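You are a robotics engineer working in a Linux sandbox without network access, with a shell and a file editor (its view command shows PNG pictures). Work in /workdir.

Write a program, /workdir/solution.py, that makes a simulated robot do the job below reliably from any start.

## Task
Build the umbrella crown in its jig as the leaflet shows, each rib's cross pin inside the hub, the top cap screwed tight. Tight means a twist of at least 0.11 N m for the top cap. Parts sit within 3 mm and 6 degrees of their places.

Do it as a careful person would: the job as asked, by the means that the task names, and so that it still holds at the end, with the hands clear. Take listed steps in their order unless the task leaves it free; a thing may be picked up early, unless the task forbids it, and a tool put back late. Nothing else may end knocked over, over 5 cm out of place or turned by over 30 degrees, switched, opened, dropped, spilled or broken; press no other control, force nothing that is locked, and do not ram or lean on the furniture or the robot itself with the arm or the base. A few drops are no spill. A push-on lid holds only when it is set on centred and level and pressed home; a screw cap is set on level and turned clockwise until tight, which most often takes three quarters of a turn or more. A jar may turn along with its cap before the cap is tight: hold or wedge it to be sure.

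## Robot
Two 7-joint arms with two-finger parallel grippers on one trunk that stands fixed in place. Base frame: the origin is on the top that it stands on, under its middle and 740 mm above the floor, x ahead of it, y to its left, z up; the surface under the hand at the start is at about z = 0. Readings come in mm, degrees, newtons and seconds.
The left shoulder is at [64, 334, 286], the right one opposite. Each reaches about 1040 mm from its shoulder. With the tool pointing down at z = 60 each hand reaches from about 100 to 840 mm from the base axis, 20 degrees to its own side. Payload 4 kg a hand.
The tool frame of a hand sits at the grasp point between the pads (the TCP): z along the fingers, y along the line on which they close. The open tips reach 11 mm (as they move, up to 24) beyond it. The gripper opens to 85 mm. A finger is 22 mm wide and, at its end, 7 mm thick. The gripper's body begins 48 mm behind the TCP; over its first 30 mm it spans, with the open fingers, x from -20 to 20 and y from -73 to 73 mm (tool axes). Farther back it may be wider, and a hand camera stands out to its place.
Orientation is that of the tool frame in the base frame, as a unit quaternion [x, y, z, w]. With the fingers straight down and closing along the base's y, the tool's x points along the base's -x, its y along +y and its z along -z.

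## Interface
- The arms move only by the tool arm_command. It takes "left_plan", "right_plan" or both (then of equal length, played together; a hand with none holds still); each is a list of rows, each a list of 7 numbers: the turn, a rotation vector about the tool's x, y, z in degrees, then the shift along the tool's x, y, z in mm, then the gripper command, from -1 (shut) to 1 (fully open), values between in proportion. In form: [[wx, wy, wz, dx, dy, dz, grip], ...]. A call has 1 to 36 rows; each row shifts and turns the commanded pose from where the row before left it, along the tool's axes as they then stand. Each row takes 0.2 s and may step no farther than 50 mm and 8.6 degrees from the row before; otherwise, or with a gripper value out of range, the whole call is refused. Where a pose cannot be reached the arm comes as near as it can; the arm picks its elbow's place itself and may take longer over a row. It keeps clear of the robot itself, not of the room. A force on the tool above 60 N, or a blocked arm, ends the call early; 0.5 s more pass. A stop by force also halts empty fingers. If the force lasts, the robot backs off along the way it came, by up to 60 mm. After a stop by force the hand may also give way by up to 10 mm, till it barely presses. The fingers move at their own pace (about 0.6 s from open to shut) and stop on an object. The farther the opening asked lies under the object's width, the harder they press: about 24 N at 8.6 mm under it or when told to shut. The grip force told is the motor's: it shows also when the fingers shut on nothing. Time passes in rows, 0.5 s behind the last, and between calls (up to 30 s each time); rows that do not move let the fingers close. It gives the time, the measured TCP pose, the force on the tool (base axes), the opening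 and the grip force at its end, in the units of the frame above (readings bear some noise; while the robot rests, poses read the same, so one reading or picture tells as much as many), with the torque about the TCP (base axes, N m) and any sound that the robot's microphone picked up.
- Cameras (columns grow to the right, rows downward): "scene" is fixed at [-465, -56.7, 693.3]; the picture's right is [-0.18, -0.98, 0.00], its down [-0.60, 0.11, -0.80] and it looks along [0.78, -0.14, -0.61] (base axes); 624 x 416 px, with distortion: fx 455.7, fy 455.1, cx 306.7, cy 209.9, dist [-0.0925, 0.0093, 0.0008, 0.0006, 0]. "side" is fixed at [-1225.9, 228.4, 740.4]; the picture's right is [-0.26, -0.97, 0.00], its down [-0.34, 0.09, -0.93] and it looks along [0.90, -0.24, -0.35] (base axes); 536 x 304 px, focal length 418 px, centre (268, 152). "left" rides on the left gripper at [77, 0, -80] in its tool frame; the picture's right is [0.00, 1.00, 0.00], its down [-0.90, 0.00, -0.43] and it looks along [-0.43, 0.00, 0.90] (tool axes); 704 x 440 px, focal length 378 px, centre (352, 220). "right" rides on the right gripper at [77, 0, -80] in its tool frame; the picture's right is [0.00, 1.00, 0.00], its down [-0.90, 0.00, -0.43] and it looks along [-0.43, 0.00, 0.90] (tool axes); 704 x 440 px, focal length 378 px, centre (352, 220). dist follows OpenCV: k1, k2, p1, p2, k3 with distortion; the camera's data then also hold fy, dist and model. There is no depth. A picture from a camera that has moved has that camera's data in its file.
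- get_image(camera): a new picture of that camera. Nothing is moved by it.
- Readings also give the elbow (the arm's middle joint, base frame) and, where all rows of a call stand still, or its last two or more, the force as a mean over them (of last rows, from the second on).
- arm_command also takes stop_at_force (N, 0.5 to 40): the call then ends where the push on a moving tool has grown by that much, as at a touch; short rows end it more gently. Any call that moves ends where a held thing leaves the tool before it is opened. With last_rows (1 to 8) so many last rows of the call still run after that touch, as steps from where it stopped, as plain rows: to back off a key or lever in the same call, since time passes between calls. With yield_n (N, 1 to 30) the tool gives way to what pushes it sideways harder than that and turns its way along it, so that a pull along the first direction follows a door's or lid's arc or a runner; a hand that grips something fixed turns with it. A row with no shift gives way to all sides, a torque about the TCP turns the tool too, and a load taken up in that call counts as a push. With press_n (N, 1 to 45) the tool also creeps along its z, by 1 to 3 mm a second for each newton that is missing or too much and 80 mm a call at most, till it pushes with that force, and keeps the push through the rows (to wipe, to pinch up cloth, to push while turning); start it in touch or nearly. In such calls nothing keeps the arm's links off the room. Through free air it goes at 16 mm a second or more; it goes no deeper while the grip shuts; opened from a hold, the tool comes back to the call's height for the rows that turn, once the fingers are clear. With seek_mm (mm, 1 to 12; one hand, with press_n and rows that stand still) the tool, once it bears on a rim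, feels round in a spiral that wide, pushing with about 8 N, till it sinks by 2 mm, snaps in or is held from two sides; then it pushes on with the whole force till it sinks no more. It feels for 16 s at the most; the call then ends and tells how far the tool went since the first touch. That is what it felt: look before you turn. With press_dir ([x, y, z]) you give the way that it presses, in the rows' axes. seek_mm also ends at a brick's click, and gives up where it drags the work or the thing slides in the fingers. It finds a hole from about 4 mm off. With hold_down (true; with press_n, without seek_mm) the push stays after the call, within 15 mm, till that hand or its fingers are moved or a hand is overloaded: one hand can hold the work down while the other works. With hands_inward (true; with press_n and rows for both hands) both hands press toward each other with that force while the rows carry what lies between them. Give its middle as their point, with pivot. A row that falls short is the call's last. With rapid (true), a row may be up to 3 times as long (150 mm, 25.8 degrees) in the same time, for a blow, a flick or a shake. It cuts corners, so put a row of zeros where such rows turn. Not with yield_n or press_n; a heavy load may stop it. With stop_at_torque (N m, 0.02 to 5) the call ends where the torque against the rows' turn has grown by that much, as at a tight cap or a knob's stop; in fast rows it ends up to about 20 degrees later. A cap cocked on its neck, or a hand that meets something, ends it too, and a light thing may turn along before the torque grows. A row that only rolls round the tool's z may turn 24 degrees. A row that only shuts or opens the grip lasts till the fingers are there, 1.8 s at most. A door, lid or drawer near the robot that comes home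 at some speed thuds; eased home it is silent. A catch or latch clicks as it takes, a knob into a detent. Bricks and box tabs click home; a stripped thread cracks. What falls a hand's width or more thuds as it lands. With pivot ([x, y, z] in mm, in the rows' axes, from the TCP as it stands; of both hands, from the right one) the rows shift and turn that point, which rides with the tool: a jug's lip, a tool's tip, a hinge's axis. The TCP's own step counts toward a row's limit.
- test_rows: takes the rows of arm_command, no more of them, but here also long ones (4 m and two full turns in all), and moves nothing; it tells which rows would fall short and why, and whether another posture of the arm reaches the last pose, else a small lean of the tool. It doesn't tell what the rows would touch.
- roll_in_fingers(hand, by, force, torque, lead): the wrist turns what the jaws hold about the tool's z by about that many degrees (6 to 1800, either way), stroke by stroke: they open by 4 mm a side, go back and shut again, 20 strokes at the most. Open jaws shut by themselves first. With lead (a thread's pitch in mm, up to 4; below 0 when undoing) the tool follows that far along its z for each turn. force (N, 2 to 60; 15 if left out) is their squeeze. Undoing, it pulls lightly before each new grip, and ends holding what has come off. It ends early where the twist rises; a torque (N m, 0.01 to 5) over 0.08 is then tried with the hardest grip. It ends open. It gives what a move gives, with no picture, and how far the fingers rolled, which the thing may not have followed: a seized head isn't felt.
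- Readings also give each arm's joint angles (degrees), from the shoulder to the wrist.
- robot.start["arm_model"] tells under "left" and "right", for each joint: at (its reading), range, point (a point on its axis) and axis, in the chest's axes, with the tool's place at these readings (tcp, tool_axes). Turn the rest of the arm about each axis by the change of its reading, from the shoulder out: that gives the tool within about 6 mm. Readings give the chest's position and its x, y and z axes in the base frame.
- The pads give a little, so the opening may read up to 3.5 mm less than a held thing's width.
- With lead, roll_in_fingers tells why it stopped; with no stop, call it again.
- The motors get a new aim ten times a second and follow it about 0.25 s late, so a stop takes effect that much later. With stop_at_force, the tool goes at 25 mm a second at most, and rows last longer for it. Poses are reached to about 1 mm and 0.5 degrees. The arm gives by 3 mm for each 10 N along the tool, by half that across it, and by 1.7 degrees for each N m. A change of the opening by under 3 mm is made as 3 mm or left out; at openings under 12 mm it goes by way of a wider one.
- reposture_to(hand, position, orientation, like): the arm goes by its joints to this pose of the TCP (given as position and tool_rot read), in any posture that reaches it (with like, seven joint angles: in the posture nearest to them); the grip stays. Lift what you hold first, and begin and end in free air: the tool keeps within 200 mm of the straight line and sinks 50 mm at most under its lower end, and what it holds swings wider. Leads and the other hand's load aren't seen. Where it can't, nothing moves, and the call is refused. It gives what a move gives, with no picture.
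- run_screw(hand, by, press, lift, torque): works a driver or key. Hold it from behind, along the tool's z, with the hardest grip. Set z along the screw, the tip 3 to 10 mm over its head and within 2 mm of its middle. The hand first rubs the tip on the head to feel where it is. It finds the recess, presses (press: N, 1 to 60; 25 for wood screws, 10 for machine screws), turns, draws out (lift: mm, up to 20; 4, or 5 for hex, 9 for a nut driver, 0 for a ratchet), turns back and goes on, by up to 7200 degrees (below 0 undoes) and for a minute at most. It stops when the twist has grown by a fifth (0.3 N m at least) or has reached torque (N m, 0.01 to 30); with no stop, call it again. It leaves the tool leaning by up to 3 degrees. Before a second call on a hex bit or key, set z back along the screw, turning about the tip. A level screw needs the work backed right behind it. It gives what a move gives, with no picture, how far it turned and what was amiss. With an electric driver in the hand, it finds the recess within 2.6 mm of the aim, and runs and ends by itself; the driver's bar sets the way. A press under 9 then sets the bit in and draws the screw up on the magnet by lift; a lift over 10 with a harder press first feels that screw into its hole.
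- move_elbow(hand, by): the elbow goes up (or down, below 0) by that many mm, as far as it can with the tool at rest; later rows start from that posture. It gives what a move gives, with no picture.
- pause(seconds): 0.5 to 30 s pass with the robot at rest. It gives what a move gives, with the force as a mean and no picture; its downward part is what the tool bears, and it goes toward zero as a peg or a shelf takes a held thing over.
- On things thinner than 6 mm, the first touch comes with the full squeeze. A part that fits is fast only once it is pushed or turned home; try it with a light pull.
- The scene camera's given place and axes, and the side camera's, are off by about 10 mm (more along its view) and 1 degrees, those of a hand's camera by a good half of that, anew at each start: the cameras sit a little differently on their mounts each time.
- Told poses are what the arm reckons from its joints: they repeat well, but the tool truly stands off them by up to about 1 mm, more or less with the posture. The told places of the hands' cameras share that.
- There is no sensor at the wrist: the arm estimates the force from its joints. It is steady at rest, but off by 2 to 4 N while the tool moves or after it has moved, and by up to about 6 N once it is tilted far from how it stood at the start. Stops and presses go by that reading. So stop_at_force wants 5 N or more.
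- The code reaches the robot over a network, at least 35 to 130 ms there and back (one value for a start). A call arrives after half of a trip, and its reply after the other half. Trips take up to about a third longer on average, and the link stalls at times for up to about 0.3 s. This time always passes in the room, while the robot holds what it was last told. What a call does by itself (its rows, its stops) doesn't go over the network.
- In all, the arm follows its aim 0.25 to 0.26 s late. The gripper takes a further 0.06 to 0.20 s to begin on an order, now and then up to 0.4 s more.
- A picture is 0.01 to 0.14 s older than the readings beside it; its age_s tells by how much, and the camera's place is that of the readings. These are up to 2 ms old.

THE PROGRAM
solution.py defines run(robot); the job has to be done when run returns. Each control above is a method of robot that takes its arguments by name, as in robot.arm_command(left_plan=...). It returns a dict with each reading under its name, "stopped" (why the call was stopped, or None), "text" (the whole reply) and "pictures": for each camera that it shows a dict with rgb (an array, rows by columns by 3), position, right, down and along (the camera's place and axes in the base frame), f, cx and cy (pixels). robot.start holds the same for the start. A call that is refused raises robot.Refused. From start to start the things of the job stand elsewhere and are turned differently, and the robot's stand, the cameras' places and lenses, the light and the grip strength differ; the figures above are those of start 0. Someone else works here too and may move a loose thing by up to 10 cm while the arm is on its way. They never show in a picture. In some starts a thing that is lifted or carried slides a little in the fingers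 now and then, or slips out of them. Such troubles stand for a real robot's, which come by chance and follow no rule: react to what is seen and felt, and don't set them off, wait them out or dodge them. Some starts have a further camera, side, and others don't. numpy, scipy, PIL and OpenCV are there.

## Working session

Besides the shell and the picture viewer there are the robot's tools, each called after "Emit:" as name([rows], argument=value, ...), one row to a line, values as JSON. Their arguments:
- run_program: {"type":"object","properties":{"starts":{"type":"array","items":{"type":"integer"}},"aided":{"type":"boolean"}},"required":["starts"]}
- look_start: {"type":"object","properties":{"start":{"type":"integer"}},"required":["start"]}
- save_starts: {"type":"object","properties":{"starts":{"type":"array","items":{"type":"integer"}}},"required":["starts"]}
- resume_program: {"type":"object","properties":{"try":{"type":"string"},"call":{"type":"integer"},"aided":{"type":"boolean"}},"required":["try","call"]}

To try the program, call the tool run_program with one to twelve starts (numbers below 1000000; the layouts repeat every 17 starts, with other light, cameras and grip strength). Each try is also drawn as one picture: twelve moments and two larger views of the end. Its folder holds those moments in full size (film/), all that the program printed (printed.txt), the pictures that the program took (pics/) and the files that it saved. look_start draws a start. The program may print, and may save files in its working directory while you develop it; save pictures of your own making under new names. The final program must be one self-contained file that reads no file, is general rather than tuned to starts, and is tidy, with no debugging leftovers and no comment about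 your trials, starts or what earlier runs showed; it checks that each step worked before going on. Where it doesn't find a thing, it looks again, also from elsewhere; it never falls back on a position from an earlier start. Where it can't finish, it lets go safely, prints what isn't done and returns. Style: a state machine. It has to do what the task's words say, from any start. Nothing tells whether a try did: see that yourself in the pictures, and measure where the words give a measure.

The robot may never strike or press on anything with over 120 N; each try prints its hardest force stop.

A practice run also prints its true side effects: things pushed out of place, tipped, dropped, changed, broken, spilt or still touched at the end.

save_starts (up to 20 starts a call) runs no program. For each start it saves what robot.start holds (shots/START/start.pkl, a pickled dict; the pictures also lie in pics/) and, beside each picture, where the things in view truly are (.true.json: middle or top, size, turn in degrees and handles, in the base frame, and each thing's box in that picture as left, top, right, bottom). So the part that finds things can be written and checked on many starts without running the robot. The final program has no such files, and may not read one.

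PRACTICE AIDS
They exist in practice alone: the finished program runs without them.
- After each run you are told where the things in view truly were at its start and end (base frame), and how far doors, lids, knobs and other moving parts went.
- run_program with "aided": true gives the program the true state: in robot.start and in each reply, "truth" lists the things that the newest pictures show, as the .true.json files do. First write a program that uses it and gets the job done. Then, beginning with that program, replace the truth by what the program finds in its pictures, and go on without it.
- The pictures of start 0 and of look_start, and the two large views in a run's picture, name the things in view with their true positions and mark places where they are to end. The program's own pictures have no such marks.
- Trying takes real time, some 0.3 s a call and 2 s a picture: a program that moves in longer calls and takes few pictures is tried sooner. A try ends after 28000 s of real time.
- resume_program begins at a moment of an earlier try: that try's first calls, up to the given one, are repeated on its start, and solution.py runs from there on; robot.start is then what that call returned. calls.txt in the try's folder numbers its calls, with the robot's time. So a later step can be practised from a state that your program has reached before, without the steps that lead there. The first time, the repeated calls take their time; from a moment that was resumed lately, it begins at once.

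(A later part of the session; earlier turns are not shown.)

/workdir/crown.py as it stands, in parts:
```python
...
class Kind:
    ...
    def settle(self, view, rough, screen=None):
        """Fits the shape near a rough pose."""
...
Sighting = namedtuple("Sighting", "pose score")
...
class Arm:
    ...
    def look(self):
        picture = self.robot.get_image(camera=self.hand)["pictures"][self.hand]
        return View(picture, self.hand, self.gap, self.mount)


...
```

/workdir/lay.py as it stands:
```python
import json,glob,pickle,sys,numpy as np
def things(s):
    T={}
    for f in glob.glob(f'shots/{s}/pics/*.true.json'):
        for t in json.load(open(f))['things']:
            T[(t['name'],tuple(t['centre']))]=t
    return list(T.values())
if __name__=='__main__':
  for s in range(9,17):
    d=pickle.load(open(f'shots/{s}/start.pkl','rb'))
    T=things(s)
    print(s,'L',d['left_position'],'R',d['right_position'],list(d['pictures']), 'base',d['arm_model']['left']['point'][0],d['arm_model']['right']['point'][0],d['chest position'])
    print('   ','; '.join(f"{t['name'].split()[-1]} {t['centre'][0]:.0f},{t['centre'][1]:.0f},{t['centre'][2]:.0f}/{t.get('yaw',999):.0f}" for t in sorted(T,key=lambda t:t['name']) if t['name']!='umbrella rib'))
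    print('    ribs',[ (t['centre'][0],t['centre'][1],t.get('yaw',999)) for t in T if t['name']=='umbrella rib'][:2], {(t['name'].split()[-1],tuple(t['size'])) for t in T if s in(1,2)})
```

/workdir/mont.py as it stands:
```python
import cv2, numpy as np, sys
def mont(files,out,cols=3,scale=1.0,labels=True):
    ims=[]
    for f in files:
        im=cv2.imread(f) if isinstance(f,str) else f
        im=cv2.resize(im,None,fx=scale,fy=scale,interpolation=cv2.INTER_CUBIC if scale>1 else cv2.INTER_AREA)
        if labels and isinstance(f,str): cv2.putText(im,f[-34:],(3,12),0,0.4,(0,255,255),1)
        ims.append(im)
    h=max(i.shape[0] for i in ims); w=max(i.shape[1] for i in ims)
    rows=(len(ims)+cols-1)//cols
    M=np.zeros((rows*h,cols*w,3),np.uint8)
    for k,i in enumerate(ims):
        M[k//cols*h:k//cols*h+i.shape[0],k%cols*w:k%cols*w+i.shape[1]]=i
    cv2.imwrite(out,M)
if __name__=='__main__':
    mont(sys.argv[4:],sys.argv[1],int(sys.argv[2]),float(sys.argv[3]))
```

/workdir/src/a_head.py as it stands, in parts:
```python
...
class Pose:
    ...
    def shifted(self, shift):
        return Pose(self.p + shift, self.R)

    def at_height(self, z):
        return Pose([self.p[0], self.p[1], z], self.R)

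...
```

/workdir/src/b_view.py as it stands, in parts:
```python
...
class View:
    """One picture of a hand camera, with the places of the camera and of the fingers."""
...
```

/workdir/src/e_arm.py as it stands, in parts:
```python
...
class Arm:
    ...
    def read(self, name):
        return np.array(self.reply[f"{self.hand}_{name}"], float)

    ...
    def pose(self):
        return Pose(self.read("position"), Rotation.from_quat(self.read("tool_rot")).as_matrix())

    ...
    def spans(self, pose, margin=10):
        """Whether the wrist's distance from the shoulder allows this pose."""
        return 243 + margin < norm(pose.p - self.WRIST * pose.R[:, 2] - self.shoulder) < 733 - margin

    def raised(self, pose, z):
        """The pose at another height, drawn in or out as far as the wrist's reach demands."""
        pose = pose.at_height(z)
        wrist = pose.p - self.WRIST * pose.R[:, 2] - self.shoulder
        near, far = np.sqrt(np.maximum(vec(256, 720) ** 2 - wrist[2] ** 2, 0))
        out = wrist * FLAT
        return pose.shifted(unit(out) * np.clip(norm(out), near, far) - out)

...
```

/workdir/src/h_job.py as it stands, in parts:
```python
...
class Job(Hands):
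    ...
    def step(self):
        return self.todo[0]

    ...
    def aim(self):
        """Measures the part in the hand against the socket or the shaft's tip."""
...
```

```bash
cd /workdir && cat src/e_arm.py src/f_plan.py src/g_move.py
```

```text
# ---------------------------------------------------------------- one arm


class Trouble(Exception):
    """A step did not go as it should."""


def floats(values):
    return [float(v) for v in values]


class Arm:
    """Commands, readings and kinematics of one arm."""

    WRIST = 309.0

    def __init__(self, robot, hand):
        self.robot, self.hand, self.reply = robot, hand, robot.start
        model = robot.start["arm_model"][hand]
        chest = Pose(robot.start["chest position"], np.array(robot.start["chest axes"]).T)
        self.zero, self.limits = np.array(model["at"]), np.array(model["range"])
        self.pivots = chest.apply(model["point"])
        self.axes = unit(np.array(model["axis"]) @ chest.R.T)
        self.flange = chest @ Pose(model["tcp"], np.array(model["tool_axes"]).T)
        self.shoulder = vec(*self.pivots[0, :2], self.pivots[1, 2])
        self.aim, self.grip = self.pose, 1.0
        self.home = self.pose.p
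        self.mount, self.jig, self.walls, self.parked = np.zeros(6), None, None, False

    def read(self, name):
        return np.array(self.reply[f"{self.hand}_{name}"], float)

    @property
    def pose(self):
        return Pose(self.read("position"), Rotation.from_quat(self.read("tool_rot")).as_matrix())

    @property
    def joints(self):
        return self.read("joint angles")

    @property
    def gap(self):
        return float(self.read("finger_gap"))

    def forward(self, joints):
        """The tool's pose and the joints' places and axes at these joint angles."""
        link, places, axes = Pose(), [], []
        for pivot, axis, angle in zip(self.pivots, self.axes, joints - self.zero):
            places.append(link.apply(pivot))
            axes.append(link.R @ axis)
            R = turn(axis * angle)
            link = link @ Pose(pivot - R @ pivot, R)
        return link @ self.flange, np.array(places), np.array(axes)

    def base_angle(self, point):
        return np.sign(self.axes[0, 2]) * bearing(point - self.shoulder)

    def spans(self, pose, margin=10):
        """Whether the wrist's distance from the shoulder allows this pose."""
        return 243 + margin < norm(pose.p - self.WRIST * pose.R[:, 2] - self.shoulder) < 733 - margin

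    def raised(self, pose, z):
        """The pose at another height, drawn in or out as far as the wrist's reach demands."""
        pose = pose.at_height(z)
        wrist = pose.p - self.WRIST * pose.R[:, 2] - self.shoulder
        near, far = np.sqrt(np.maximum(vec(256, 720) ** 2 - wrist[2] ** 2, 0))
        out = wrist * FLAT
        return pose.shifted(unit(out) * np.clip(norm(out), near, far) - out)

    def inverse(self, pose, swing=0.0, seed=None):
        """Joint angles for a pose with the third joint at swing, or None."""
        if seed is None:
            q = vec(self.base_angle(pose.p - self.WRIST * pose.R[:, 2]) + swing / 2,
                    30, swing, 100, 0, 50, 0)
            tool, _, axes = self.forward(q)
            q[6] = turn_of(pose.R @ tool.R.T) @ axes[6]
        else:
            q = seed.copy()
        for _ in range(25):
            tool, places, axes = self.forward(q)
            error = np.r_[pose.p - tool.p, 300 * np.radians(turn_of(pose.R @ tool.R.T))]
            if np.abs(error).max() < 0.2:
                return wrap(q)
            slope = np.vstack([np.cross(axes, tool.p - places).T, 300 * axes.T])
            slope[:, 2] = 0
            step = np.degrees(slope.T @ np.linalg.solve(slope @ slope.T + 25 * np.eye(6), error))
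            q += step * min(1, 25 / np.abs(step).max())
        return None

    def within_limits(self, q):
        """Whether joint angles keep off the joints' ends, and the elbow off the walls."""
        margin = vec(5, 3, 5, 1, 5, 2, 12)
        if q is None or (q < self.limits[:, 0] + margin).any() or (q > self.limits[:, 1] - margin).any():
            return False
        if self.walls is None:
            return True
        shoulder, elbow = self.walls.distance(np.array([self.shoulder, self.forward(q)[1][3]]))
        return elbow > min(110, shoulder - 15)

    def posture(self, poses):
        """Joint angles for the first pose from which all the poses are in reach, or None."""
        if not all(self.spans(pose) for pose in poses):
            return None
        for swing in (0, 15, -15, 30, -30, 42, -42):
            joints = [self.inverse(poses[0], swing)]
            for pose in poses[1:]:
                if self.within_limits(joints[-1]):
                    joints.append(self.inverse(pose, seed=joints[-1]))
            if self.within_limits(joints[-1]):
                return joints[0]
        return None

    def note(self, reply, aim):
        """Keeps a reply and the commanded pose; returns why the call stopped early, or None."""
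        self.reply, why = reply, reply["stopped"]
        if why and "row's line" in why:
            way = unit(aim.p - self.aim.p)
            aim = aim.shifted(way * ((self.pose.p - aim.p) @ way))
        elif why:
            aim = self.pose
        self.aim = aim
        return why

    def rows(self, poses, step):
        """Rows that lead in straight lines through the poses."""
        rows, last = [], self.aim
        for pose in poses:
            spin, shift = turn_of(last.R.T @ pose.R), pose.p - last.p
            n = int(max(1, np.ceil(norm(shift) / step), np.ceil(norm(spin) / 8)))
            rows += [floats([*spin / n, *(last.R @ turn(spin * i / n)).T @ shift / n, self.grip])
                     for i in range(n)]
            last = pose
        return rows

    def move(self, *poses, step=35, rest=0, **options):
        """Goes straight through the poses; returns why it stopped early, or None."""
        rows = self.rows(poses, step) + [[0, 0, 0, 0, 0, 0, self.grip]] * rest
        for i in range(0, len(rows), 36):
            reply = self.robot.arm_command(**{f"{self.hand}_plan": rows[i:i + 36]}, **options)
            if reply["stopped"]:
                break
        return self.note(reply, poses[-1] if poses else self.aim)

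    def press(self, force, *poses, **options):
        """Presses straight down while it goes through the poses."""
        why = self.move(*poses, rest=2, press_n=force, press_dir=floats(-UP @ self.aim.R), **options)
        self.aim = self.pose if why else self.pose.shifted(-0.35 * force * UP)
        return why

    def screw(self, angle, torque):
        """Turns what the fingers hold clockwise, stroke by stroke; returns the robot's account."""
        reply = self.robot.roll_in_fingers(hand=self.hand, by=angle, force=15, torque=torque, lead=1.0)
        self.note(reply, self.aim)
        self.aim, self.grip = self.pose, self.gap / 42.5 - 1
        return reply["text"]

    def ask_gap(self, gap):
        """Sets the opening that the next rows ask for."""
        self.grip = float(np.clip(gap / 42.5 - 1, -1, 1))

    def set_gap(self, gap):
        self.ask_gap(gap)
        return self.move(rest=2)

    def swing_to(self, pose, joints):
        """Goes by the joints to a pose; returns why it did not arrive, or None."""
        try:
            reply = self.robot.reposture_to(
                hand=self.hand, position=floats(pose.p), like=floats(joints),
                orientation=floats(Rotation.from_matrix(pose.R).as_quat()))
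        except self.robot.Refused as refusal:
            return str(refusal)
        self.parked = False
        return self.note(reply, pose)

    def look(self):
        self.reply = self.robot.get_image(camera=self.hand)
        return View(self.reply["pictures"][self.hand], self.hand, self.pose.p, self.gap, self.mount)


# ---------------------------------------------------------------- planning


@lru_cache(maxsize=None)
def hand_balls(gap):
    """Balls (x, y, z, radius) that cover the hand at an opening, in tool axes."""
    tip, y = tip_reach(gap), gap / 2
    side = [(x, y + 3.5, tip - z, 4.5) for x in (-7, 0, 7) for z in (4.5, 12, 20, 28)]
    side += [(0, y + 9, tip - 11, 8), (0, y + 9, tip - 24, 8), (0, y + 15, tip - 42, 14),
             (0, 42 + 0.3 * y, -58, 19), (0, 26, -68, 21), (84, 22, -93, 18), (-42, 12, -83, 19)]
    middle = [(0, 0, -68, 20), (0, 0, -112, 46), (55, 0, -95, 18), (84, 0, -93, 18), (0, 0, -165, 48),
              (48, 0, -168, 35), (0, 0, -230, 50), (0, 0, -305, 60)]
    return np.array(side + [(x, -y, z, r) for x, y, z, r in side] + middle, float)


def backed(tool, distance):
    """A tool pose drawn back along the fingers."""
    return tool.shifted(-distance * tool.R[:, 2])


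TIP_HEIGHT = 130.0
RIB_GRIP, RIB_RADIUS = -12.0, 55.5 + 8.6


class Step:
    """One part of the build: how it is gripped, and where it ends in the jig.

    width is what the fingers close on, and depths how far down they may reach in the part's frame.
    seat is the height of that frame in the crown, entry where it meets the crown on its way down,
    and hover where it waits for a look at both.
    """

    def __init__(self, name, width, depths, seat, entry=TIP_HEIGHT, hover=TIP_HEIGHT + 38, sector=0):
        self.name, self.width, self.depths, self.sector = name, width, depths, sector
        self.seat, self.entry, self.hover = seat, entry, hover
        self.kind = KINDS["stand" if name == "shaft" else name]
        self.shape = SHAFT if name == "shaft" else self.kind.shape
        self.height = 118 if name == "shaft" else self.kind.height
        self.period = 60 if name == "shaft" else self.kind.period

    def grips(self, part, leans):
        """The ways to grip the part: tool pose, opening and cost."""
        spacing = {"rib": 360, "shaft": 60}.get(self.name, 15)
        spares = (11, 7) if self.name == "rib" else (16, 8)
        for yaw, lean, depth, spare in product(part.yaw + np.arange(0, 360, spacing), leans, self.depths, spares):
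            R = tool_down(yaw, lean)
            corner = vec(11 * np.sign(lean), 0, tip_reach(self.width))
            place = part.apply([RIB_GRIP if self.name == "rib" else 0, 0, depth])
            yield (Pose(place - 3 * np.sign(lean) * heading(yaw) - R @ corner, R), self.width + spare,
                   abs(lean) / 6 + 5 * (depth != self.depths[0]) + 6 * (spare != spares[0]))

    def goals(self, jig):
        """The poses in which the part is right in the jig."""
        if self.name == "rib":
            return [jig @ upright([0, 0, 0], 60 * self.sector) @ Pose([RIB_RADIUS, 0, self.seat])]
        return [jig @ upright([0, 0, self.seat], yaw) for yaw in range(0, 360, self.period or 15)]

    def balls(self, held):
        """Balls that cover the part where it is held."""
        if self.name == "rib":
            points, radius = [(x, 0, 2) for x in range(-55, 56, 10)], 5
        else:
            radius = 6 if self.name == "shaft" else self.kind.radius
            points = [(0, 0, z) for z in np.arange(0.7 * radius, max(self.height, radius), 10)]
        return np.c_[held.apply(points), np.full(len(points), radius)]


STEPS = [Step("shaft", 9, [62, 76], 12, entry=34, hover=46),
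         Step("runner", 25.7, [22, 26.5], 34),
         Step("spring", 14.5, [7, 12], 66),
         Step("hub", 36, [9, 13], 87.3),
         *[Step("rib", 3.7, [-1], 103, entry=112, hover=140, sector=sector) for sector in range(6)],
         Step("plate", 16.5, [3.8], 108.3, hover=TIP_HEIGHT + 46),
         Step("washer", 22, [0.9], 117.3),
         Step("cap", 28, [4, 11], 123.3)]

Plan = namedtuple("Plan", "arm tool opening joints room")


def best_plan(bench, options, entrance, but=None, least=1.5):
    """The best of the options (arm, tool pose, opening, cost) that has room and is in reach.

    entrance gives the pose from which the hand comes straight to a tool pose.
    """
    best = None
    for arm, tool, opening, cost in sorted(options, key=lambda option: option[3]):
        if best and cost >= best[0]:
            break
        first = entrance(tool)
        if not (arm.spans(first) and arm.spans(tool)):
            continue
        way = [Pose(p, tool.R) for p in np.linspace(first.p, tool.p, 9)]
        room = bench.clearance(way, hand_balls(opening), but)
        cost += 1.5 * max(0, 6 - room)
        joints = arm.posture([first, tool]) if room > least and not (best and cost >= best[0]) else None
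        if joints is not None:
            cost += abs(joints[2]) / 8 + max(0, abs(joints[6]) - 120) / 15
            cost += abs(joints[6] - arm.joints[6]) / 50
            if not best or cost < best[0]:
                best = cost, Plan(arm, tool, opening, joints, room)


def free_way(bench, arm, goal, joints, balls):
    """Where a swing by the joints to above the goal begins and ends, and the joints there; or None."""
    best = None
    for z in np.arange(max(goal.p[2], 160), 481, 25):
        first, last = arm.aim.at_height(max(z, arm.aim.p[2])), goal.at_height(z)
        if not (arm.spans(first, 0) and arm.spans(last, 0)) and best:
            break
        a, b = arm.inverse(first, seed=arm.joints), arm.inverse(last, seed=joints)
        if a is None or b is None:
            continue
        count = int(np.abs(b - a)[:6].max() / 2 + abs(b - a)[6] / 12) + 2
        room = bench.clearance([arm.forward(q)[0] for q in np.linspace(a, b, count)], balls) if bench else 99
        cost = z / 50 + max(0, 18 - room)
        if room > 1 and (not best or cost < best[0]):
            best = cost, (first, last, b)
        if room > 18:
            break


# ---------------------------------------------------------------- both arms over the bench


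class Hands:
    """Moves one arm at a time over the bench and keeps the other out of its way."""

    def __init__(self, robot):
        self.arms = [Arm(robot, "right"), Arm(robot, "left")]
        self.arm, self.bench = self.arms[0], None
        self.load = np.zeros((0, 4))

    def go(self, *poses, **options):
        self.insist(self.arm.move(*poses, **options))

    def insist(self, why):
        if why:
            raise Trouble(f"the {self.arm.hand} arm stopped: {why}")

    def travel(self, goal, joints=None, detour=True):
        """Takes the hand up, over the things on the bench, and down to the goal."""
        arm = self.arm
        joints = arm.posture([goal]) if joints is None else joints
        if joints is None:
            raise Trouble("a place is out of reach")
        if arm.parked:
            last = next((pose for pose in map(goal.at_height, range(340, int(goal.p[2]), -30))
                         if arm.spans(pose)), goal)
            way = arm.aim, last, arm.inverse(last, seed=joints)
        else:
            way = free_way(self.bench, arm, goal, joints, np.vstack([hand_balls(round(arm.gap)), self.load]))
        if way is None and detour:
            self.travel(self.lobby(), detour=False)
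            return self.travel(goal, joints, detour=False)
        if way is None:
            raise Trouble("there is no free way for the hand")
        first, last, joints = way
        if norm(first.p - arm.aim.p) > 1:
            self.go(first, step=45)
        self.insist(arm.swing_to(last, joints))
        self.go(goal, rest=2 if norm(goal.p - last.p) > 1 else 1)

    def lobby(self):
        """A pose in the open, from which the hand gets to any place."""
        arm, place = self.arm, self.bench.jig.p + 280 * UP
        return Pose(place, arm.aim.R if len(self.load) else tool_down(bearing(arm.shoulder - place)))

    def park(self, arm):
        """Folds an arm up over its own base."""
        if arm.parked:
            return
        self.arm = arm
        if self.bench and (arm.aim.tilt > 5 or not arm.spans(arm.aim.at_height(340))
                           or norm((arm.aim.p - arm.shoulder)[:2]) < 200):
            self.travel(self.lobby())
        self.go(arm.aim.at_height(max(340, arm.aim.p[2])), step=45)
        joints = vec(arm.base_angle(arm.home), -2, 0, 22, 0, 113, np.clip(arm.joints[6], -90, 90))
        self.insist(arm.swing_to(arm.forward(joints)[0], joints))
        arm.parked = True

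    def use(self, arm):
        """Gives the bench to one arm."""
        for other in self.arms:
            if other is not arm:
                self.park(other)
        self.arm = arm
        if arm.jig is None:
            self.calibrate(self.bench.jig)

    def look_round(self, place):
        """Four views from above a place."""
        arm, views = self.arm, []
        inward = bearing(arm.shoulder - place)
        for angle in np.array([135, 45, -45, -135]) * (1 if arm.joints[6] > 0 else -1):
            self.travel(Pose(place, tool_down(inward + angle)))
            views.append(arm.look())
        return views

    def calibrate(self, near):
        """Learns how the camera sits and where this arm finds the jig; returns the views."""
        arm, views = self.arm, []
        inward, place = bearing(arm.shoulder - near.p), near.p + 185 * UP
        side = 1 if arm.joints[6] > 0 else -1
        self.travel(Pose(place + (0 if self.bench else 200) * UP, tool_down(inward + 90 * side)))
        self.go(Pose(place, arm.aim.R), rest=2)
        views.append(arm.look())
        self.travel(Pose(place, tool_down(inward - 90 * side)))
        views.append(arm.look())
        for shift in (-45, 45):
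            self.go(Pose(place + arm.aim.R @ vec(20, shift, 0), arm.aim.R), rest=2)
            views.append(arm.look())
        mount, jig = calibrate(views, near)
        log("CAL", arm.hand, mount, jig.pose.p, jig.pose.yaw, jig.support)
        if jig.support < 0.6:
            raise Trouble("the jig is not seen clearly")
        turns = round((near.yaw - jig.pose.yaw) / 60) if self.bench else 0
        arm.mount, arm.jig = mount, jig.pose @ upright([0, 0, 0], 60 * turns)
        return views
```

```bash
cd /workdir && cat src/h_job.py && cat dev/wrap.py mkres.py build.py lg.sh
```

```text
# ---------------------------------------------------------------- the job


class Job(Hands):
    """The state machine: each state is a method that returns the next one."""

    def __init__(self, robot):
        super().__init__(robot)
        self.room = np.array(robot.start["pictures"]["scene"]["position"])
        self.todo, self.troubles = list(STEPS), 0
        self.part = self.plan = self.goal = self.held = None

    @property
    def step(self):
        return self.todo[0]

    def hold(self, held):
        """Notes where the part is in the hand; None if the hand is empty."""
        self.held = held
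        self.load = np.zeros((0, 4)) if held is None else self.step.balls(held)

    # -------- finding

    def survey(self):
        views = []
        for arm in self.arms:
            arm.move(arm.aim.at_height(400))
        for arm in self.arms:
            self.arm = arm
            views += self.look_round(arm.aim.p)
            if arm is self.arms[0]:
                self.park(arm)
        near = find_jig(views)
        if near is None:
            raise Trouble("the jig is not found")
        views += self.calibrate(near)
        for view in views:
            if view.hand == self.arm.hand:
                view.set_mount(self.arm.mount)
        leaflet = find_leaflet(views, self.arm.jig)
        walls = Walls(views, self.arm.jig, [arm.shoulder for arm in self.arms], self.room)
        for arm in self.arms:
            arm.walls = walls
        self.bench = Bench(self.arm.jig, leaflet, walls, [arm.shoulder for arm in self.arms])
        self.bench.update(views, list(KINDS))
        log("SEEN", leaflet.p, leaflet.yaw, {n: [(s.pose.p[:2].round().tolist(), round(s.score, 2)) for s in v[:6]] for n, v in self.bench.seen.items()})
        return self.choose

    def choose(self):
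        """Picks the part for the next step and a way to grip it."""
        if not self.todo:
            return self.finish
        step = self.step
        log("STEP", step.name, step.sector)
        for pose, _ in self.bench.seen[step.kind.name][:6 if step.name == "rib" else 1]:
            self.part = pose.shifted(6 * UP) if step.name == "shaft" else pose
            self.plan = self.plan_grip() or self.plan_grip(least=-8)
            if self.plan:
                return self.approach
        raise Trouble(f"no {step.name} is seen that a hand can grip")

    def entrance(self, tool, gap=90):
        """A gripping pose drawn back till the finger tips are a gap clear of the part."""
        return backed(tool, max(0, self.part.p[2] + self.step.height + 24 - tool.p[2]) + gap)

    def plan_grip(self, least=1.5):
        for leans in ([0], [12, -12, 24, -24, 36, -36]):
            options = [(arm, tool, opening, cost + 12 * (arm is not self.arm))
                       for tool, opening, cost in self.step.grips(self.part, leans) for arm in self.arms]
            plan = best_plan(self.bench, options, self.entrance, self.part.p, least)
            if plan:
                log("PLAN", plan.arm.hand, plan.tool.p, wrap(plan.tool.yaw + 180), plan.tool.tilt, plan.opening, plan.joints.round(), plan.room)
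                return plan
        return None

    def shaft_on(self, stand, view):
        """The shaft's pose in its stand: its flats lie along one pair of the stand's sides."""
        shifts = grid((1.2, 0.3), (1.2, 0.3), (0, 1))
        poses = [stand @ upright([0, 0, 6], yaw) for yaw in (0, 30)]
        log("HEX", stand.yaw, np.array([scan(view, SHAFT, p, shifts).max() for p in poses]))
        return max(poses, key=lambda pose: scan(view, SHAFT, pose, shifts).max())

    def approach(self):
        """Looks at the part from above, and from near by once the grip is settled."""
        step = self.step
        self.use(self.plan.arm)
        arm = self.arm
        arm.ask_gap(self.plan.opening)
        self.travel(self.entrance(self.plan.tool), self.plan.joints)
        view = arm.look()
        wanted = {s.kind.name for s in self.todo}
        fresh = self.bench.update([view], wanted, self.part.p, 130)[step.kind.name]
        log("REFIND", [(s.pose.p.round(1).tolist(), round(s.pose.yaw, 1), round(s.score, 2)) for s in fresh])
        fresh = [s.pose for s in fresh if s.score > 0.12]
        if not fresh:
            raise Trouble(f"the {step.name} is not where it was seen")
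        part = min(fresh, key=lambda pose: norm(pose.p - self.part.p))
        self.part = self.shaft_on(part, view) if step.name == "shaft" else part
        self.plan = self.plan_grip()
        if self.plan is None:
            raise Trouble(f"there is no room to grip the {step.name}")
        if self.plan.arm is not arm:
            return self.approach
        arm.ask_gap(self.plan.opening)
        high = self.entrance(self.plan.tool)
        if norm(high.p - arm.aim.p) > 25 or np.abs(self.plan.joints - arm.joints).max() > 12:
            self.travel(high, self.plan.joints)
        self.go(high, self.entrance(self.plan.tool, 20), rest=2)
        found = step.kind.settle(arm.look(), part)
        log("NEAR", found.pose.p - part.p, wrap(found.pose.yaw - part.yaw, step.kind.period or 1), found.support)
        if found.support < 0.4 or norm(found.pose.p - part.p) > 4:
            raise Trouble(f"the {step.name} is no longer where it was seen")
        spin = wrap(found.pose.yaw - part.yaw, step.kind.period) if step.kind.period else 0
        change = upright(found.pose.p, spin) @ Pose(-part.p)
        self.part, self.plan = change @ self.part, self.plan._replace(tool=change @ self.plan.tool)
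        return self.grasp

    # -------- handling

    def grasp(self):
        step, arm, tool = self.step, self.arm, self.plan.tool
        self.go(self.entrance(tool, 4), step=16)
        self.go(tool, step=5, rest=1, stop_at_force=9)
        arm.set_gap(0)
        found = fit([arm.look()], step.shape, self.part, [2, 2, 0, 0, 0, 3 if step.period else 0])
        held = arm.pose.inverse() @ (self.part if step.name == "shaft" else found.pose)
        if step.name == "shaft":
            held.p[1] = 0
        log("GRIP", arm.gap, "held", held.p, found.pose.p - self.part.p, found.pose.yaw - self.part.yaw, found.support)
        if abs(arm.gap - step.width) > 2.2:
            raise Trouble(f"the fingers missed the {step.name}")
        self.hold(held)
        if step.name == "shaft":
            self.bench.shaft_waits = False
        else:
            self.bench.forget(step.kind.name, self.part.p)
        if step.name == "shaft":
            self.go(arm.aim.shifted(30 * UP), step=10)
        return self.set_down if tool.tilt > 5 and step.name != "shaft" else self.carry

    def carry(self):
        """Takes the part over the crown."""
        step, arm = self.step, self.arm
        options = [(arm, goal @ self.held.inverse(), step.width + 10, 0) for goal in step.goals(arm.jig)]
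        plan = best_plan(self.bench, options, lambda tool: tool.shifted((step.hover - step.seat) * UP), least=-3)
        if plan is None:
            return self.set_down
        self.goal = plan.tool @ self.held
        log("PLACE", plan.tool.p, wrap(plan.tool.yaw + 180), plan.joints.round(), plan.room)
        self.travel(self.goal.at_height(step.hover) @ self.held.inverse(), plan.joints)
        return self.aim

    def aim(self):
        """Measures the part in the hand against the socket or the shaft's tip."""
        step, arm = self.step, self.arm
        view = arm.look()
        found = fit([view], step.shape, arm.pose @ self.held,
                    [1.5, 1.5, 0, 0, 1 if step.name == "shaft" else 0, 0], axes=arm.pose.R)
        log("HOVER", (arm.pose.inverse() @ found.pose).p - self.held.p, found.support, "free", *[((arm.pose.inverse() @ f.pose).p - self.held.p, turn_of(arm.pose.R.T @ f.pose.R @ self.held.R.T), round(f.support, 2)) for f in [fit([view], step.shape, found.pose, [4, 1.5, 4, 0, 6, 0], axes=arm.pose.R)]])
        self.hold(arm.pose.inverse() @ found.pose)
        if step.name == "shaft":
            target = fit([view], JIG, arm.jig, [2, 2, 0, 0, 0, 1])
        else:
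            target = find_tip(view, arm.jig)
        log("TARGET", target.pose.p - arm.jig.p, target.support, target.count)
        if target.support > 0.5:
            self.goal = self.goal.shifted((target.pose.p - arm.jig.p) * [1, 1, 0])
        return self.seat

    def seat(self):
        """Lowers the part till it bears; feels round where it bears too early."""
        step, arm = self.step, self.arm
        tool = self.goal @ self.held.inverse()
        self.go(tool.shifted((step.entry - step.seat + 5) * UP), step=14)
        end = tool.p[2] + (5 if step.name == "runner" else -4)
        for attempt in range(4):
            why = arm.move(arm.aim.at_height(end), step=5, stop_at_force=8)
            short = arm.pose.p[2] - tool.p[2]
            log("SEAT", step.name, (arm.pose @ self.held).p - self.goal.p, why)
            if why and "force" not in why:
                self.insist(why)
            if not why or short < (7 if step.name in ("runner", "cap") else 2) or attempt == 3:
                break
            arm.look()
            if step.name in ("shaft", "hub") and attempt == 1:
                pivot = (arm.pose @ self.held).p
                why = arm.press(6, *[upright(pivot, a) @ Pose(-pivot) @ arm.aim for a in (6, -6, 0)])
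            else:
                why = arm.press(9, seek_mm=2 + attempt)
            log("SEEK", (arm.pose @ self.held).p - self.goal.p, why)
            if arm.pose.p[2] - tool.p[2] < (7 if step.name in ("runner", "cap") else 2):
                break
        arm.look()
        return self.tighten if step.name == "cap" else self.release

    def tighten(self):
        arm = self.arm
        log("MARK")
        for _ in range(3):
            text = arm.screw(1080, 0.15)
            log("ROLL", text)
            arm.look()
            if "twist" in text:
                break
        return self.release

    def release(self):
        step, arm = self.step, self.arm
        arm.set_gap(step.width + 11)
        self.hold(None)
        self.go(arm.aim.at_height(TIP_HEIGHT + 45), step=25, rest=2)
        return self.check

    def check(self):
        """Looks whether the part sits in its place."""
        step, arm = self.step, self.arm
        view = arm.look()
        found = fit([view], step.shape, self.goal, [1.5, 1.5, 0, 0, 0, 2 if step.period else 0])
        log("CHECK", step.name, found.pose.p - self.goal.p, found.pose.yaw - self.goal.yaw, found.support, found.count)
        self.bench.built.append((step.goals(self.bench.jig)[0], RIB_BULK if step.name == "rib" else step.shape))
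        self.todo.pop(0)
        self.troubles = 0
        return self.choose

    def set_down(self):
        """Stands the part on a bare spot, where a hand can take it straight from above."""
        step, arm, bench = self.step, self.arm, self.bench
        here = (arm.pose @ self.held).p
        spots = [p for p in bench.walls.bare[::7] if 150 < norm(p - bench.jig.p) < 400
                 and 270 < norm((p - arm.shoulder)[:2]) < 600]
        for spot in sorted(spots, key=lambda p: norm(p - here) + norm(p - bench.jig.p))[:150]:
            if bench.clearance([Pose(spot)], np.array([[0, 0, 45, 45.0]])) < 0:
                continue
            options = [(arm, upright(spot, yaw) @ self.held.inverse(), step.width + 12, 0) for yaw in range(0, 360, 30)]
            plan = best_plan(bench, options, lambda tool: tool.shifted(90 * UP), least=6)
            if plan:
                break
        else:
            raise Trouble(f"there is no place to put the {step.name} down")
        log("SETDOWN", spot, plan.tool.p, plan.joints.round(), plan.room)
        self.travel(plan.tool.shifted(15 * UP), arm.inverse(plan.tool, seed=plan.joints))
        arm.move(plan.tool.shifted(-6 * UP), step=4, stop_at_force=6)
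        bench.seen[step.kind.name].insert(0, Sighting((arm.pose @ self.held).at_height(0), 1.0))
        arm.set_gap(step.width + 12)
        self.hold(None)
        self.go(backed(arm.aim, 50), step=15)
        return self.choose

    # -------- when something goes wrong

    def recover(self):
        arm = self.arm
        self.troubles += 1
        if self.troubles > 3 or self.bench is None:
            return None
        if self.held is not None and arm.gap > self.step.width / 2:
            return self.set_down
        if self.held is not None:
            self.part = (arm.pose @ self.held).at_height(0)
            self.hold(None)
        if arm.aim.p[2] < 170:
            arm.set_gap(min(85, self.step.width + 12))
            self.go(backed(arm.aim, 60), step=15)
        return self.search

    def search(self):
        arm = self.arm
        arm.ask_gap(85)
        place = self.part.p * [1, 1, 0] if self.part else self.bench.jig.p
        way = (place - arm.shoulder) * [1, 1, 0]
        lookout = arm.shoulder * [1, 1, 0] + unit(way) * np.clip(norm(way), 260, 600) + 230 * UP
        views = self.look_round(lookout)
        fresh = self.bench.update(views, [self.step.kind.name], place, 250)
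        log("SEARCH", [(s.pose.p.round(1).tolist(), round(s.score, 2)) for s in fresh[self.step.kind.name]])
        return self.choose

    def finish(self):
        self.go(self.arm.aim.at_height(230), rest=2)
        self.arm.look()
        return None


def run(robot):
    job = Job(robot)
    state = job.survey
    while state:
        log("STATE", state, job)
        try:
            state = state()
        except Trouble as trouble:
            log("TROUBLE", trouble)
            state = job.recover


# ---- development wrapper
import builtins, pickle, os, base64, zlib, copyreg, io
np.set_printoptions(precision=2, suppress=True, linewidth=200, legacy="1.25")
_log = open("log.txt", "w")
_calls = [0]
class _P(pickle.Pickler):
    def persistent_id(self, o):
        if isinstance(o, _Robot): return "robot"
        if isinstance(o, dict) and "text" in o and "stopped" in o: return "reply"
        if isinstance(o, Step): return ("step", STEPS.index(o))
        if isinstance(o, (Shape, Drum, Block)):
            for k, v in globals().items():
                if v is o: return ("global", k)
        if isinstance(o, type) and o.__name__ in globals() and globals()[o.__name__] is o: return ("global", o.__name__)
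        return None
class _U(pickle.Unpickler):
    def persistent_load(self, k):
        return self.robot if k == "robot" else self.robot.start if k == "reply" else STEPS[k[1]] if k[0] == "step" else globals()[k[1]]
def log(*a):
    if a[0] == "STATE":
        try:
            with open(f"s{_calls[0]:04d}_{a[1].__name__}.pkl", "wb") as f: _P(f).dump(a[2])
        except Exception as e: builtins.print("PICKLE", e, file=_log)
        a = ("   >", a[1].__name__, "call", _calls[0])
    builtins.print(*a, file=_log); _log.flush()
class _Robot:
    def __init__(self, r): self.r, self.start, self.Refused = r, r.start, r.Refused
    def __getattr__(self, n):
        f = getattr(self.r, n)
        def call(**k):
            _calls[0] += 1
            return f(**k)
        return call
_n = [0]
_look = Arm.look
def _saving_look(self):
    v = _look(self)
    pickle.dump(dict(pic=dict(rgb=v.rgb.astype(np.uint8), f=v.focal, cx=v.centre[0], cy=v.centre[1], **dict(zip(('right','down','along'), (v.tool @ CAMERA).R.T))),
                     hand=self.hand, gap=self.gap, mount=self.mount, tool=(self.pose.p, self.pose.R), truth=self.reply.get("truth")), open(f"v{_n[0]:03d}.pkl", "wb"))
    log(f"   [v{_n[0]:03d}] {self.hand} {v.tool.p}"); _n[0] += 1
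    return v
Arm.look = _saving_look
_note = Arm.note
def _noting(self, reply, aim):
    s = _note(self, reply, aim)
    extra = [l for l in reply["text"].split("\n") if not l.startswith(("left", "right", "chest", "time", "stopped", "truth"))]
    log(f"   . {self.hand[0]} t{reply.get('time')} aim {aim.p} y{wrap(aim.yaw+180):.0f} t{aim.tilt:.0f} err {self.pose.p - aim.p} F{self.read('ft_force')} g{self.gap} q{self.joints.round().astype(int)}", (s or "")[:110], " | ".join(extra)[:300])
    return s
Arm.note = _noting
_swing = Arm.swing_to
def _swinging(self, pose, joints):
    r = _swing(self, pose, joints)
    if r: log("   SWING FAILED", pose.p, joints.round(), r[:300])
    return r
Arm.swing_to = _swinging
_run = run
def _load(robot, blob):
    u = _U(io.BytesIO(zlib.decompress(base64.b64decode(blob)))); u.robot = robot
    return u.load()
def _loop(job, state):
    while state:
        log("STATE", state, job)
        try: state = state()
        except Trouble as trouble:
            log("TROUBLE", trouble); state = job.recover
def run(robot):
    try:
        robot = _Robot(robot)
        if "_BLOB" in globals():
            _calls[0] = _CALL
            job = _load(robot, _BLOB)
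            if "experiment" in globals(): experiment(job, robot)
            else: _loop(job, getattr(job, _STATE))
        else: _run(robot)
    except Exception:
        import traceback; log(traceback.format_exc()); builtins.print("EXC", traceback.format_exc()[-200:])
"""mkres.py RUN STATEFILE [experiment.py]: builds solution.py that resumes from a saved state"""
import sys,os,base64,zlib,subprocess
f=sys.argv[1]; call,state=os.path.basename(f)[1:-4].split('_',1)
open('v/blob.py','w').write(f'\n_CALL={int(call)}\n_STATE="{state}"\n_BLOB="{base64.b64encode(zlib.compress(open(f,"rb").read())).decode()}"\n')
subprocess.run(['python3','build.py','dev/wrap.py','v/blob.py']+sys.argv[2:]); print(os.path.dirname(f),int(call))
import sys,glob
text=''.join(open(f).read() for f in sorted(glob.glob('src/*.py'))).rstrip()+'\n'
open('crown.py','w').write(text)
for f in sys.argv[1:]: text+=open(f).read()
open('solution.py','w').write(text)
compile(text,'solution.py','exec')
#!/bin/bash
# lg.sh start [width]: key lines of the last log
cat $(ls -d runs/*_start$1|tail -1)/log.txt | grep -v '^   \. \|^   \[v\|^   > \|^PLAN\|^SEEN\|^PLACE' | sed 's/stopped in row.*changed by.*/FORCE/; s/array//g' | cut -c1-${2:-150}
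```

```bash
cd /workdir && cat tools.py
```

```text
import pickle,glob,sys,importlib,cv2,numpy as np
from crown import *
from mont import mont
np.set_printoptions(precision=2,suppress=True,linewidth=180)
def lv(f,mount=None):
    d=pickle.load(open(f,'rb')); v=View(d['pic'],d['hand'],d['tool'][0],d['gap'],d['mount'] if mount is None else mount); v.d=d; return v
def bgr(v,g=1): return (255*(v.rgb[:,:,::-1]/255)**g).astype(np.uint8)
def lastrun(s): return sorted(glob.glob(f'runs/*_start{s}'))[-1]
def lo(f,mount,gap=85):
    """old-format pickle"""
    p=list(pickle.load(open(f,'rb'))['pictures'].values())[0]
    return View(p,'left',gap,mount)
def crop(v,X,half=70,s=3,g=0.7,marks=()):
    u=v.project(np.array(X,float)); M=np.array([[s,0,-s*(u[0]-half)],[0,s,-s*(u[1]-half)]],float)
    im=cv2.warpAffine(bgr(v,g),M,(int(2*half*s),int(2*half*s)),flags=cv2.INTER_CUBIC)
    for P,col in marks:
        for q in (v.project(P) if P.shape[-1]==3 else P): cv2.circle(im,tuple((16*(M@[*q,1])).astype(int)),12,col,-1,cv2.LINE_AA,4)
    return im
def draw(v,shape,pose,half=60,s=3,g=0.7,screen=None,at=None):
    P=pose.apply(visible_edges(v,shape,pose,screen)[0])
    return crop(v,P.mean(0) if at is None else at,half,s,g,[(P,(0,255,0))])
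def pfit(views,make,q0,starts,free,names,reaches=(4,3,2,1.5,1.5),spread=(3,3,0,0,0,0),own=False):
    """fit shape params q (make(q)->shape with constant point count via fixed sampling is not needed: uses nearest-edge re-association)"""
    from scipy.optimize import least_squares
    from scipy.spatial import cKDTree
    q=np.array(q0,float); poses=list(starts)
    for reach in reaches:
        sh=make(q)
        poses=[fit([v],sh,p,spread,reaches=(reach,reach)).pose for v,p in zip(views,poses)]
        ms=[match_edges(v,sh,p,reach) for v,p in zip(views,poses)]
        def res(x):
            qq=q.copy(); qq[free]+=x[:len(free)]; s2=make(qq); out=[]
            for i,((v,pts,found,across,w),p) in enumerate(zip(ms,poses)):
                P,T,_=s2.outline(p.local(v.camera.p)); j=cKDTree(P).query(pts)[1]
                Q=P[j]+T[j]*((pts-P[j])*T[j]).sum(1)[:,None]
                d=x[len(free)+2*i:len(free)+2*i+2]
                out.append(((v.project(p.apply(Q)+[*d,0])-found)*across).sum(1)*np.sqrt(w))
            return np.concatenate(out+[0.3*x])
        r=least_squares(res,np.zeros(len(free)+2*len(views)),loss='cauchy',f_scale=max(.35,reach/4),diff_step=None,x_scale=1,max_nfev=8,jac=lambda x:np.stack([(res(x+0.02*e)-res(x-0.02*e))/0.04 for e in np.eye(len(x))],1))
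        q[free]+=r.x[:len(free)]
    sh=make(q); fits=[fit([v],sh,p,spread) for v,p in zip(views,poses)]
    print(dict(zip(names,q.round(2).tolist())),[(f.pose.p.round(1).tolist(),round(f.support,2)) for f in fits])
    return sh,[f.pose for f in fits]
def rect(v,pose,hx,hy,s=16,g=0.8,tick=2):
    """rectified view of plane z=0 of pose; x right, y up"""
    xs=np.arange(-hx,hx,1/s); ys=np.arange(hy,-hy,-1/s)
    P=pose.apply(np.stack([*np.meshgrid(xs,ys),np.zeros((len(ys),len(xs)))],-1))
    im=cv2.remap(bgr(v,g),v.project(P).astype(np.float32),None,cv2.INTER_CUBIC)
    for x in np.arange(-(hx//tick)*tick,hx,tick):
        for y in np.arange(-(hy//tick)*tick,hy,tick):
            big=x%10==0 and y%10==0
            cv2.circle(im,(int((x+hx)*s),int((hy-y)*s)),2 if big else 1,(0,0,255) if big else (255,0,0),-1)
    return im
import lay
def survey_sets():
    cals=pickle.load(open('v/cals.pkl','rb'))
    for r in sorted(glob.glob('runs/009*')+glob.glob('runs/010*'),key=lambda r:int(r.split('start')[1])%17):
        s=int(r.split('start')[1]); V=[lv(f) for f in sorted(glob.glob(r+'/v*.pkl'))]
        for v in V: v.set_mount(cals[r,v.hand][0])
        T=pickle.load(open('v/truth.pkl','rb'))[s%17]
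        _,p,y=cals[r,'left']
        yield s,V,T,upright(p,y)
import re
def runviews(run):
    """list of (state, stepname, sector, view file) in order"""
    out=[];st=None;step=(None,0)
    for l in open(run+'/log.txt'):
        if l.startswith('   > '): st=l.split()[1]
        elif l.startswith('STEP'): step=(l.split()[1],int(l.split()[2]))
        elif l.startswith('   [v'): out.append((st,*step,run+'/'+l.split()[0][1:-1]+'.pkl'))
    return out
_cal={}
def recal(run,hand='left'):
    if (run,hand) not in _cal:
        L=open(run+'/log.txt').read().split('\n')
        i=[k for k,l in enumerate(L) if l.startswith('CAL '+hand)][0]
        fs=[run+'/'+l.split()[0][1:-1]+'.pkl' for l in L[:i] if l.startswith('   [v')][-4:]
        n=[float(x) for x in re.findall(r'-?\d+\.?\d*',L[i])]
        m,f=calibrate([lv(f,np.zeros(6)) for f in fs],upright([n[6],n[7],0],n[9]))
        _cal[run,hand]=m,f.pose@upright([0,0,0],60*round((n[9]-f.pose.yaw)/60))
    return _cal[run,hand]
def rv(run,f):
    v=lv(f); m,j=recal(run,v.hand); v.set_mount(m); v.jig=j; return v
def truth_of(run,name):
    s=int(run.split('start')[1])%17
    return [t for t in pickle.load(open('v/truth.pkl','rb'))[s] if t['name'].endswith(name)]
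def part_views(name,runs,states=('approach','grasp')):
    V=[];P=[]
    for run in runs:
        for st,n,sec,f in runviews(run):
            if n==name and st in states:
                v=rv(run,f); t=truth_of(run,name)[0]; p=upright([*t['centre'][:2],0],t['yaw'] if name=='hub' else 0)
                if v.tool.tilt<3 and norm((v.tool.p-p.p)[:2])<5:
                    fi=KINDS[name].settle(v,p)
                    if fi.support>0.4: V.append(v);P.append(fi.pose)
    return V,P
```

View /workdir/start0/pics/000_scene.png

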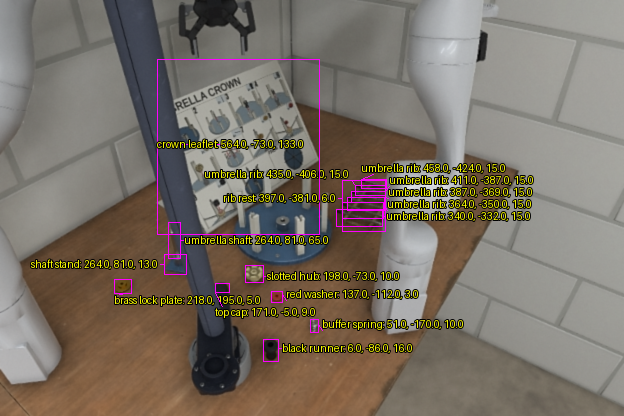

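```bash
cd /workdir && python3 - <<'E'
import re
def sub(f,a,b,n=1):
    s=open(f).read(); assert a in s,(f,a); open(f,'w').write(s.replace(a,b,n))
sub('src/e_arm.py','''        self.reply = self.robot.get_image(camera=self.hand)
        return View(self.reply["pictures"][self.hand], self.hand, self.pose.p, self.gap, self.mount)''',
'''        picture = self.robot.get_image(camera=self.hand)["pictures"][self.hand]
        return View(picture, self.hand, self.pose.p, self.gap, self.mount)''')
sub('src/f_plan.py','''        first, last = arm.aim.at_height(max(z, arm.aim.p[2])), goal.at_height(z)
        if not (arm.spans(first, 0) and arm.spans(last, 0)) and best:
            break
''','''        first, last = arm.raised(arm.aim, max(z, arm.aim.p[2])), arm.raised(goal, z)
''')
sub('src/h_job.py','''        fresh = [s.pose for s in fresh if s.score > 0.12]
''','''        fresh = [s.pose for s in fresh if s.score > 0.12]
        again = step.kind.settle(view, self.part.at_height(step.kind.level))
        if not fresh and again.support > 0.5:
            fresh = [again.pose]
            self.bench.seen[step.kind.name].insert(0, Sighting(again.pose, 1.0))
''')
sub('src/h_job.py','''        if target.support > 0.5:
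            self.goal = self.goal.shifted((target.pose.p - arm.jig.p) * [1, 1, 0])
''','')
E
cat runs/018_start12/log.txt | tail -40 | cut -c1-220; cat runs/018_start12/calls.txt | tail -5; ls runs/018_start12 | head -30
```

```text
   . l t711.0 aim [324.73 421.93 230.  ] y64 t0 err [-0.03  0.37 -0.1 ] F[-0.6  0.6  0.4] g84.9 q[-18   2   2 120   0  58 136]  
   [v110] left [324.99 421.44 229.92]
SEARCH [([324.8, 421.8, 0.0], 0.38)]
   > choose call 375
STEP cap 0
PLAN left [324.76 421.76  27.81] 75.0 0.0 44 [-19.  13.   0. 131.   0.  36. 124.] 33.780952380952385
   > approach call 375
   . l t713.4 aim [324.76 421.76 160.  ] y75 t0 err [-0.06 -0.06  0.  ] F[-1.  -0.3  0.5] g84.9 q[-17   9   3 128   0  43 125]  
   . l t714.5 aim [324.76 421.76 132.  ] y75 t0 err [-0.26 -0.16  0.  ] F[-0.4  0.1  1.6] g44.0 q[-18  13   2 131  -1  36 126]  
   [v111] left [324.97 420.71 132.1 ]
REFIND []
TROUBLE the cap is not where it was seen
   > recover call 378
   . l t715.6 aim [324.76 421.76 132.  ] y75 t0 err [-0.16 -0.16  0.1 ] F[-0.4  0.   1.6] g40.0 q[-18  13   2 131  -1  36 126]  
   . l t717.0 aim [324.76 421.76 192.  ] y75 t0 err [0.14 0.44 0.6 ] F[-0.6 -0.9  0.5] g40.0 q[-18   5   2 125  -1  50 125]  
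   > search call 380
   . l t718.2 aim [324.76 421.76 230.  ] y75 t0 err [-0.46 -0.06  0.4 ] F[-1.3 -0.4 -0.3] g85.2 q[-17   2   2 120   0  58 124]  
   . l t732.0 aim [324.76 421.76 230.  ] y-26 t0 err [ 0.14 -0.16 -0.3 ] F[-1.3  0.9  0.7] g85.2 q[ -10    2    9  120    0   58 -135]  
   . l t732.9 aim [324.76 421.76 230.  ] y-26 t0 err [ 0.14 -0.16 -0.3 ] F[-1.3  0.8  0.7] g85.2 q[ -10    2    9  120    0   58 -134]  
   [v112] left [325.33 420.66 229.65]
   . l t738.2 aim [324.76 421.76 230.  ] y-116 t0 err [ 0.04 -0.56  0.  ] F[-1.5  0.3  0.9] g85.2 q[-12   2   7 120   0  58 -45]  
   . l t739.2 aim [324.76 421.76 230.  ] y-116 t0 err [ 0.04 -0.56  0.  ] F[-1.5  0.2  0.8] g85.2 q[-12   2   7 120   0  58 -45]  
   [v113] left [325.17 420.34 230.01]
   . l t744.5 aim [324.76 421.76 230.  ] y154 t0 err [ 0.04 -0.36 -0.3 ] F[-1.5 -0.2  0. ] g85.2 q[-14   2   5 120   0  58  45]  
   . l t745.5 aim [324.76 421.76 230.  ] y154 t0 err [ 0.04 -0.36 -0.3 ] F[-1.5 -0.2  0. ] g85.2 q[-14   2   5 120   0  58  45]  
   [v114] left [325.09 420.55 229.74]
   . l t750.8 aim [324.76 421.76 230.  ] y64 t0 err [ 0.14 -0.26 -0.1 ] F[-1.2 -0.4 -0.2] g85.2 q[-16   2   3 120   0  58 136]  
   . l t751.8 aim [324.76 421.76 230.  ] y64 t0 err [ 0.14 -0.36 -0.1 ] F[-1.2 -0.4 -0.2] g85.2 q[-16   2   3 120   0  58 135]  
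   [v115] left [325.09 420.68 229.89]
SEARCH [([324.7, 421.7, 0.0], 0.39)]
   > choose call 393
STEP cap 0
PLAN left [324.73 421.72  27.81] 75.0 0.0 44 [-19.  13.   0. 131.   0.  36. 124.] 33.780952380952385
   > approach call 393
   . l t754.2 aim [324.73 421.72 160.  ] y75 t0 err [-0.03 -0.12 -0.1 ] F[-1.8 -0.1  1.9] g85.2 q[-19   9   0 128   0  43 124]  
   . l t755.3 aim [324.73 421.72 132.  ] y75 t0 err [-0.13 -0.12  0.3 ] F[-2.9 -0.3  1. ] g44.0 q[-19  13   0 131   0  36 124]  
   [v116] left [324.77 420.77 132.48]
REFIND []
TROUBLE the cap is not where it was seen
   > recover call 396
392 751.8 s arm_command
393 751.8 s get_image
394 754.2 s reposture_to
395 755.3 s arm_command
396 755.4 s get_image
calls.txt
film
film.png
log.txt
pics
printed.txt
s0000_survey.pkl
s0039_approach.pkl
s0039_choose.pkl
s0045_grasp.pkl
s0050_carry.pkl
s0053_aim.pkl
s0054_seat.pkl
s0057_release.pkl
s0059_check.pkl
s0060_approach.pkl
s0060_choose.pkl
s0065_grasp.pkl
s0069_carry.pkl
s0072_aim.pkl
s0073_seat.pkl
s0076_release.pkl
s0078_check.pkl
s0079_approach.pkl
s0079_choose.pkl
s0097_grasp.pkl
s0101_carry.pkl
s0104_aim.pkl
s0105_seat.pkl
s0108_release.pkl
```

```bash
cd /workdir && grep -n "STEP cap" -B2 runs/018_start12/log.txt | head; ls runs/018_start12/s03*; grep -n "STEP cap" -B2 runs/018_start14/log.txt | head -4; cat runs/018_start12/printed.txt | head
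```

```text
602-CHECK washer [-0.4   0.32  0.  ] 0.0 0.4869104456545702 134
603-   > choose call 337
604:STEP cap 0
--
631-SEARCH [([324.7, 421.9, 0.0], 0.37)]
632-   > choose call 357
633:STEP cap 0
--
658-SEARCH [([324.8, 421.8, 0.0], 0.38)]
659-   > choose call 375
runs/018_start12/s0302_grasp.pkl
runs/018_start12/s0306_carry.pkl
runs/018_start12/s0309_aim.pkl
runs/018_start12/s0310_seat.pkl
runs/018_start12/s0313_release.pkl
runs/018_start12/s0315_check.pkl
runs/018_start12/s0316_approach.pkl
runs/018_start12/s0316_choose.pkl
runs/018_start12/s0323_grasp.pkl
runs/018_start12/s0327_carry.pkl
runs/018_start12/s0330_aim.pkl
runs/018_start12/s0331_seat.pkl
runs/018_start12/s0334_release.pkl
runs/018_start12/s0336_check.pkl
runs/018_start12/s0337_approach.pkl
runs/018_start12/s0337_choose.pkl
runs/018_start12/s0342_recover.pkl
runs/018_start12/s0344_search.pkl
runs/018_start12/s0357_approach.pkl
runs/018_start12/s0357_choose.pkl
runs/018_start12/s0360_recover.pkl
runs/018_start12/s0362_search.pkl
runs/018_start12/s0375_approach.pkl
runs/018_start12/s0375_choose.pkl
runs/018_start12/s0378_recover.pkl
runs/018_start12/s0380_search.pkl
runs/018_start12/s0393_approach.pkl
runs/018_start12/s0393_choose.pkl
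runs/018_start12/s0396_recover.pkl
635-CHECK washer [-0.02  0.18  0.  ] 0.0 0.5149253731343284 134
636-   > choose call 358
637:STEP cap 0
```

```bash
cd /workdir && python3 mkres.py runs/018_start12/s0337_choose.pkl
```

```text
runs/018_start12 337
```

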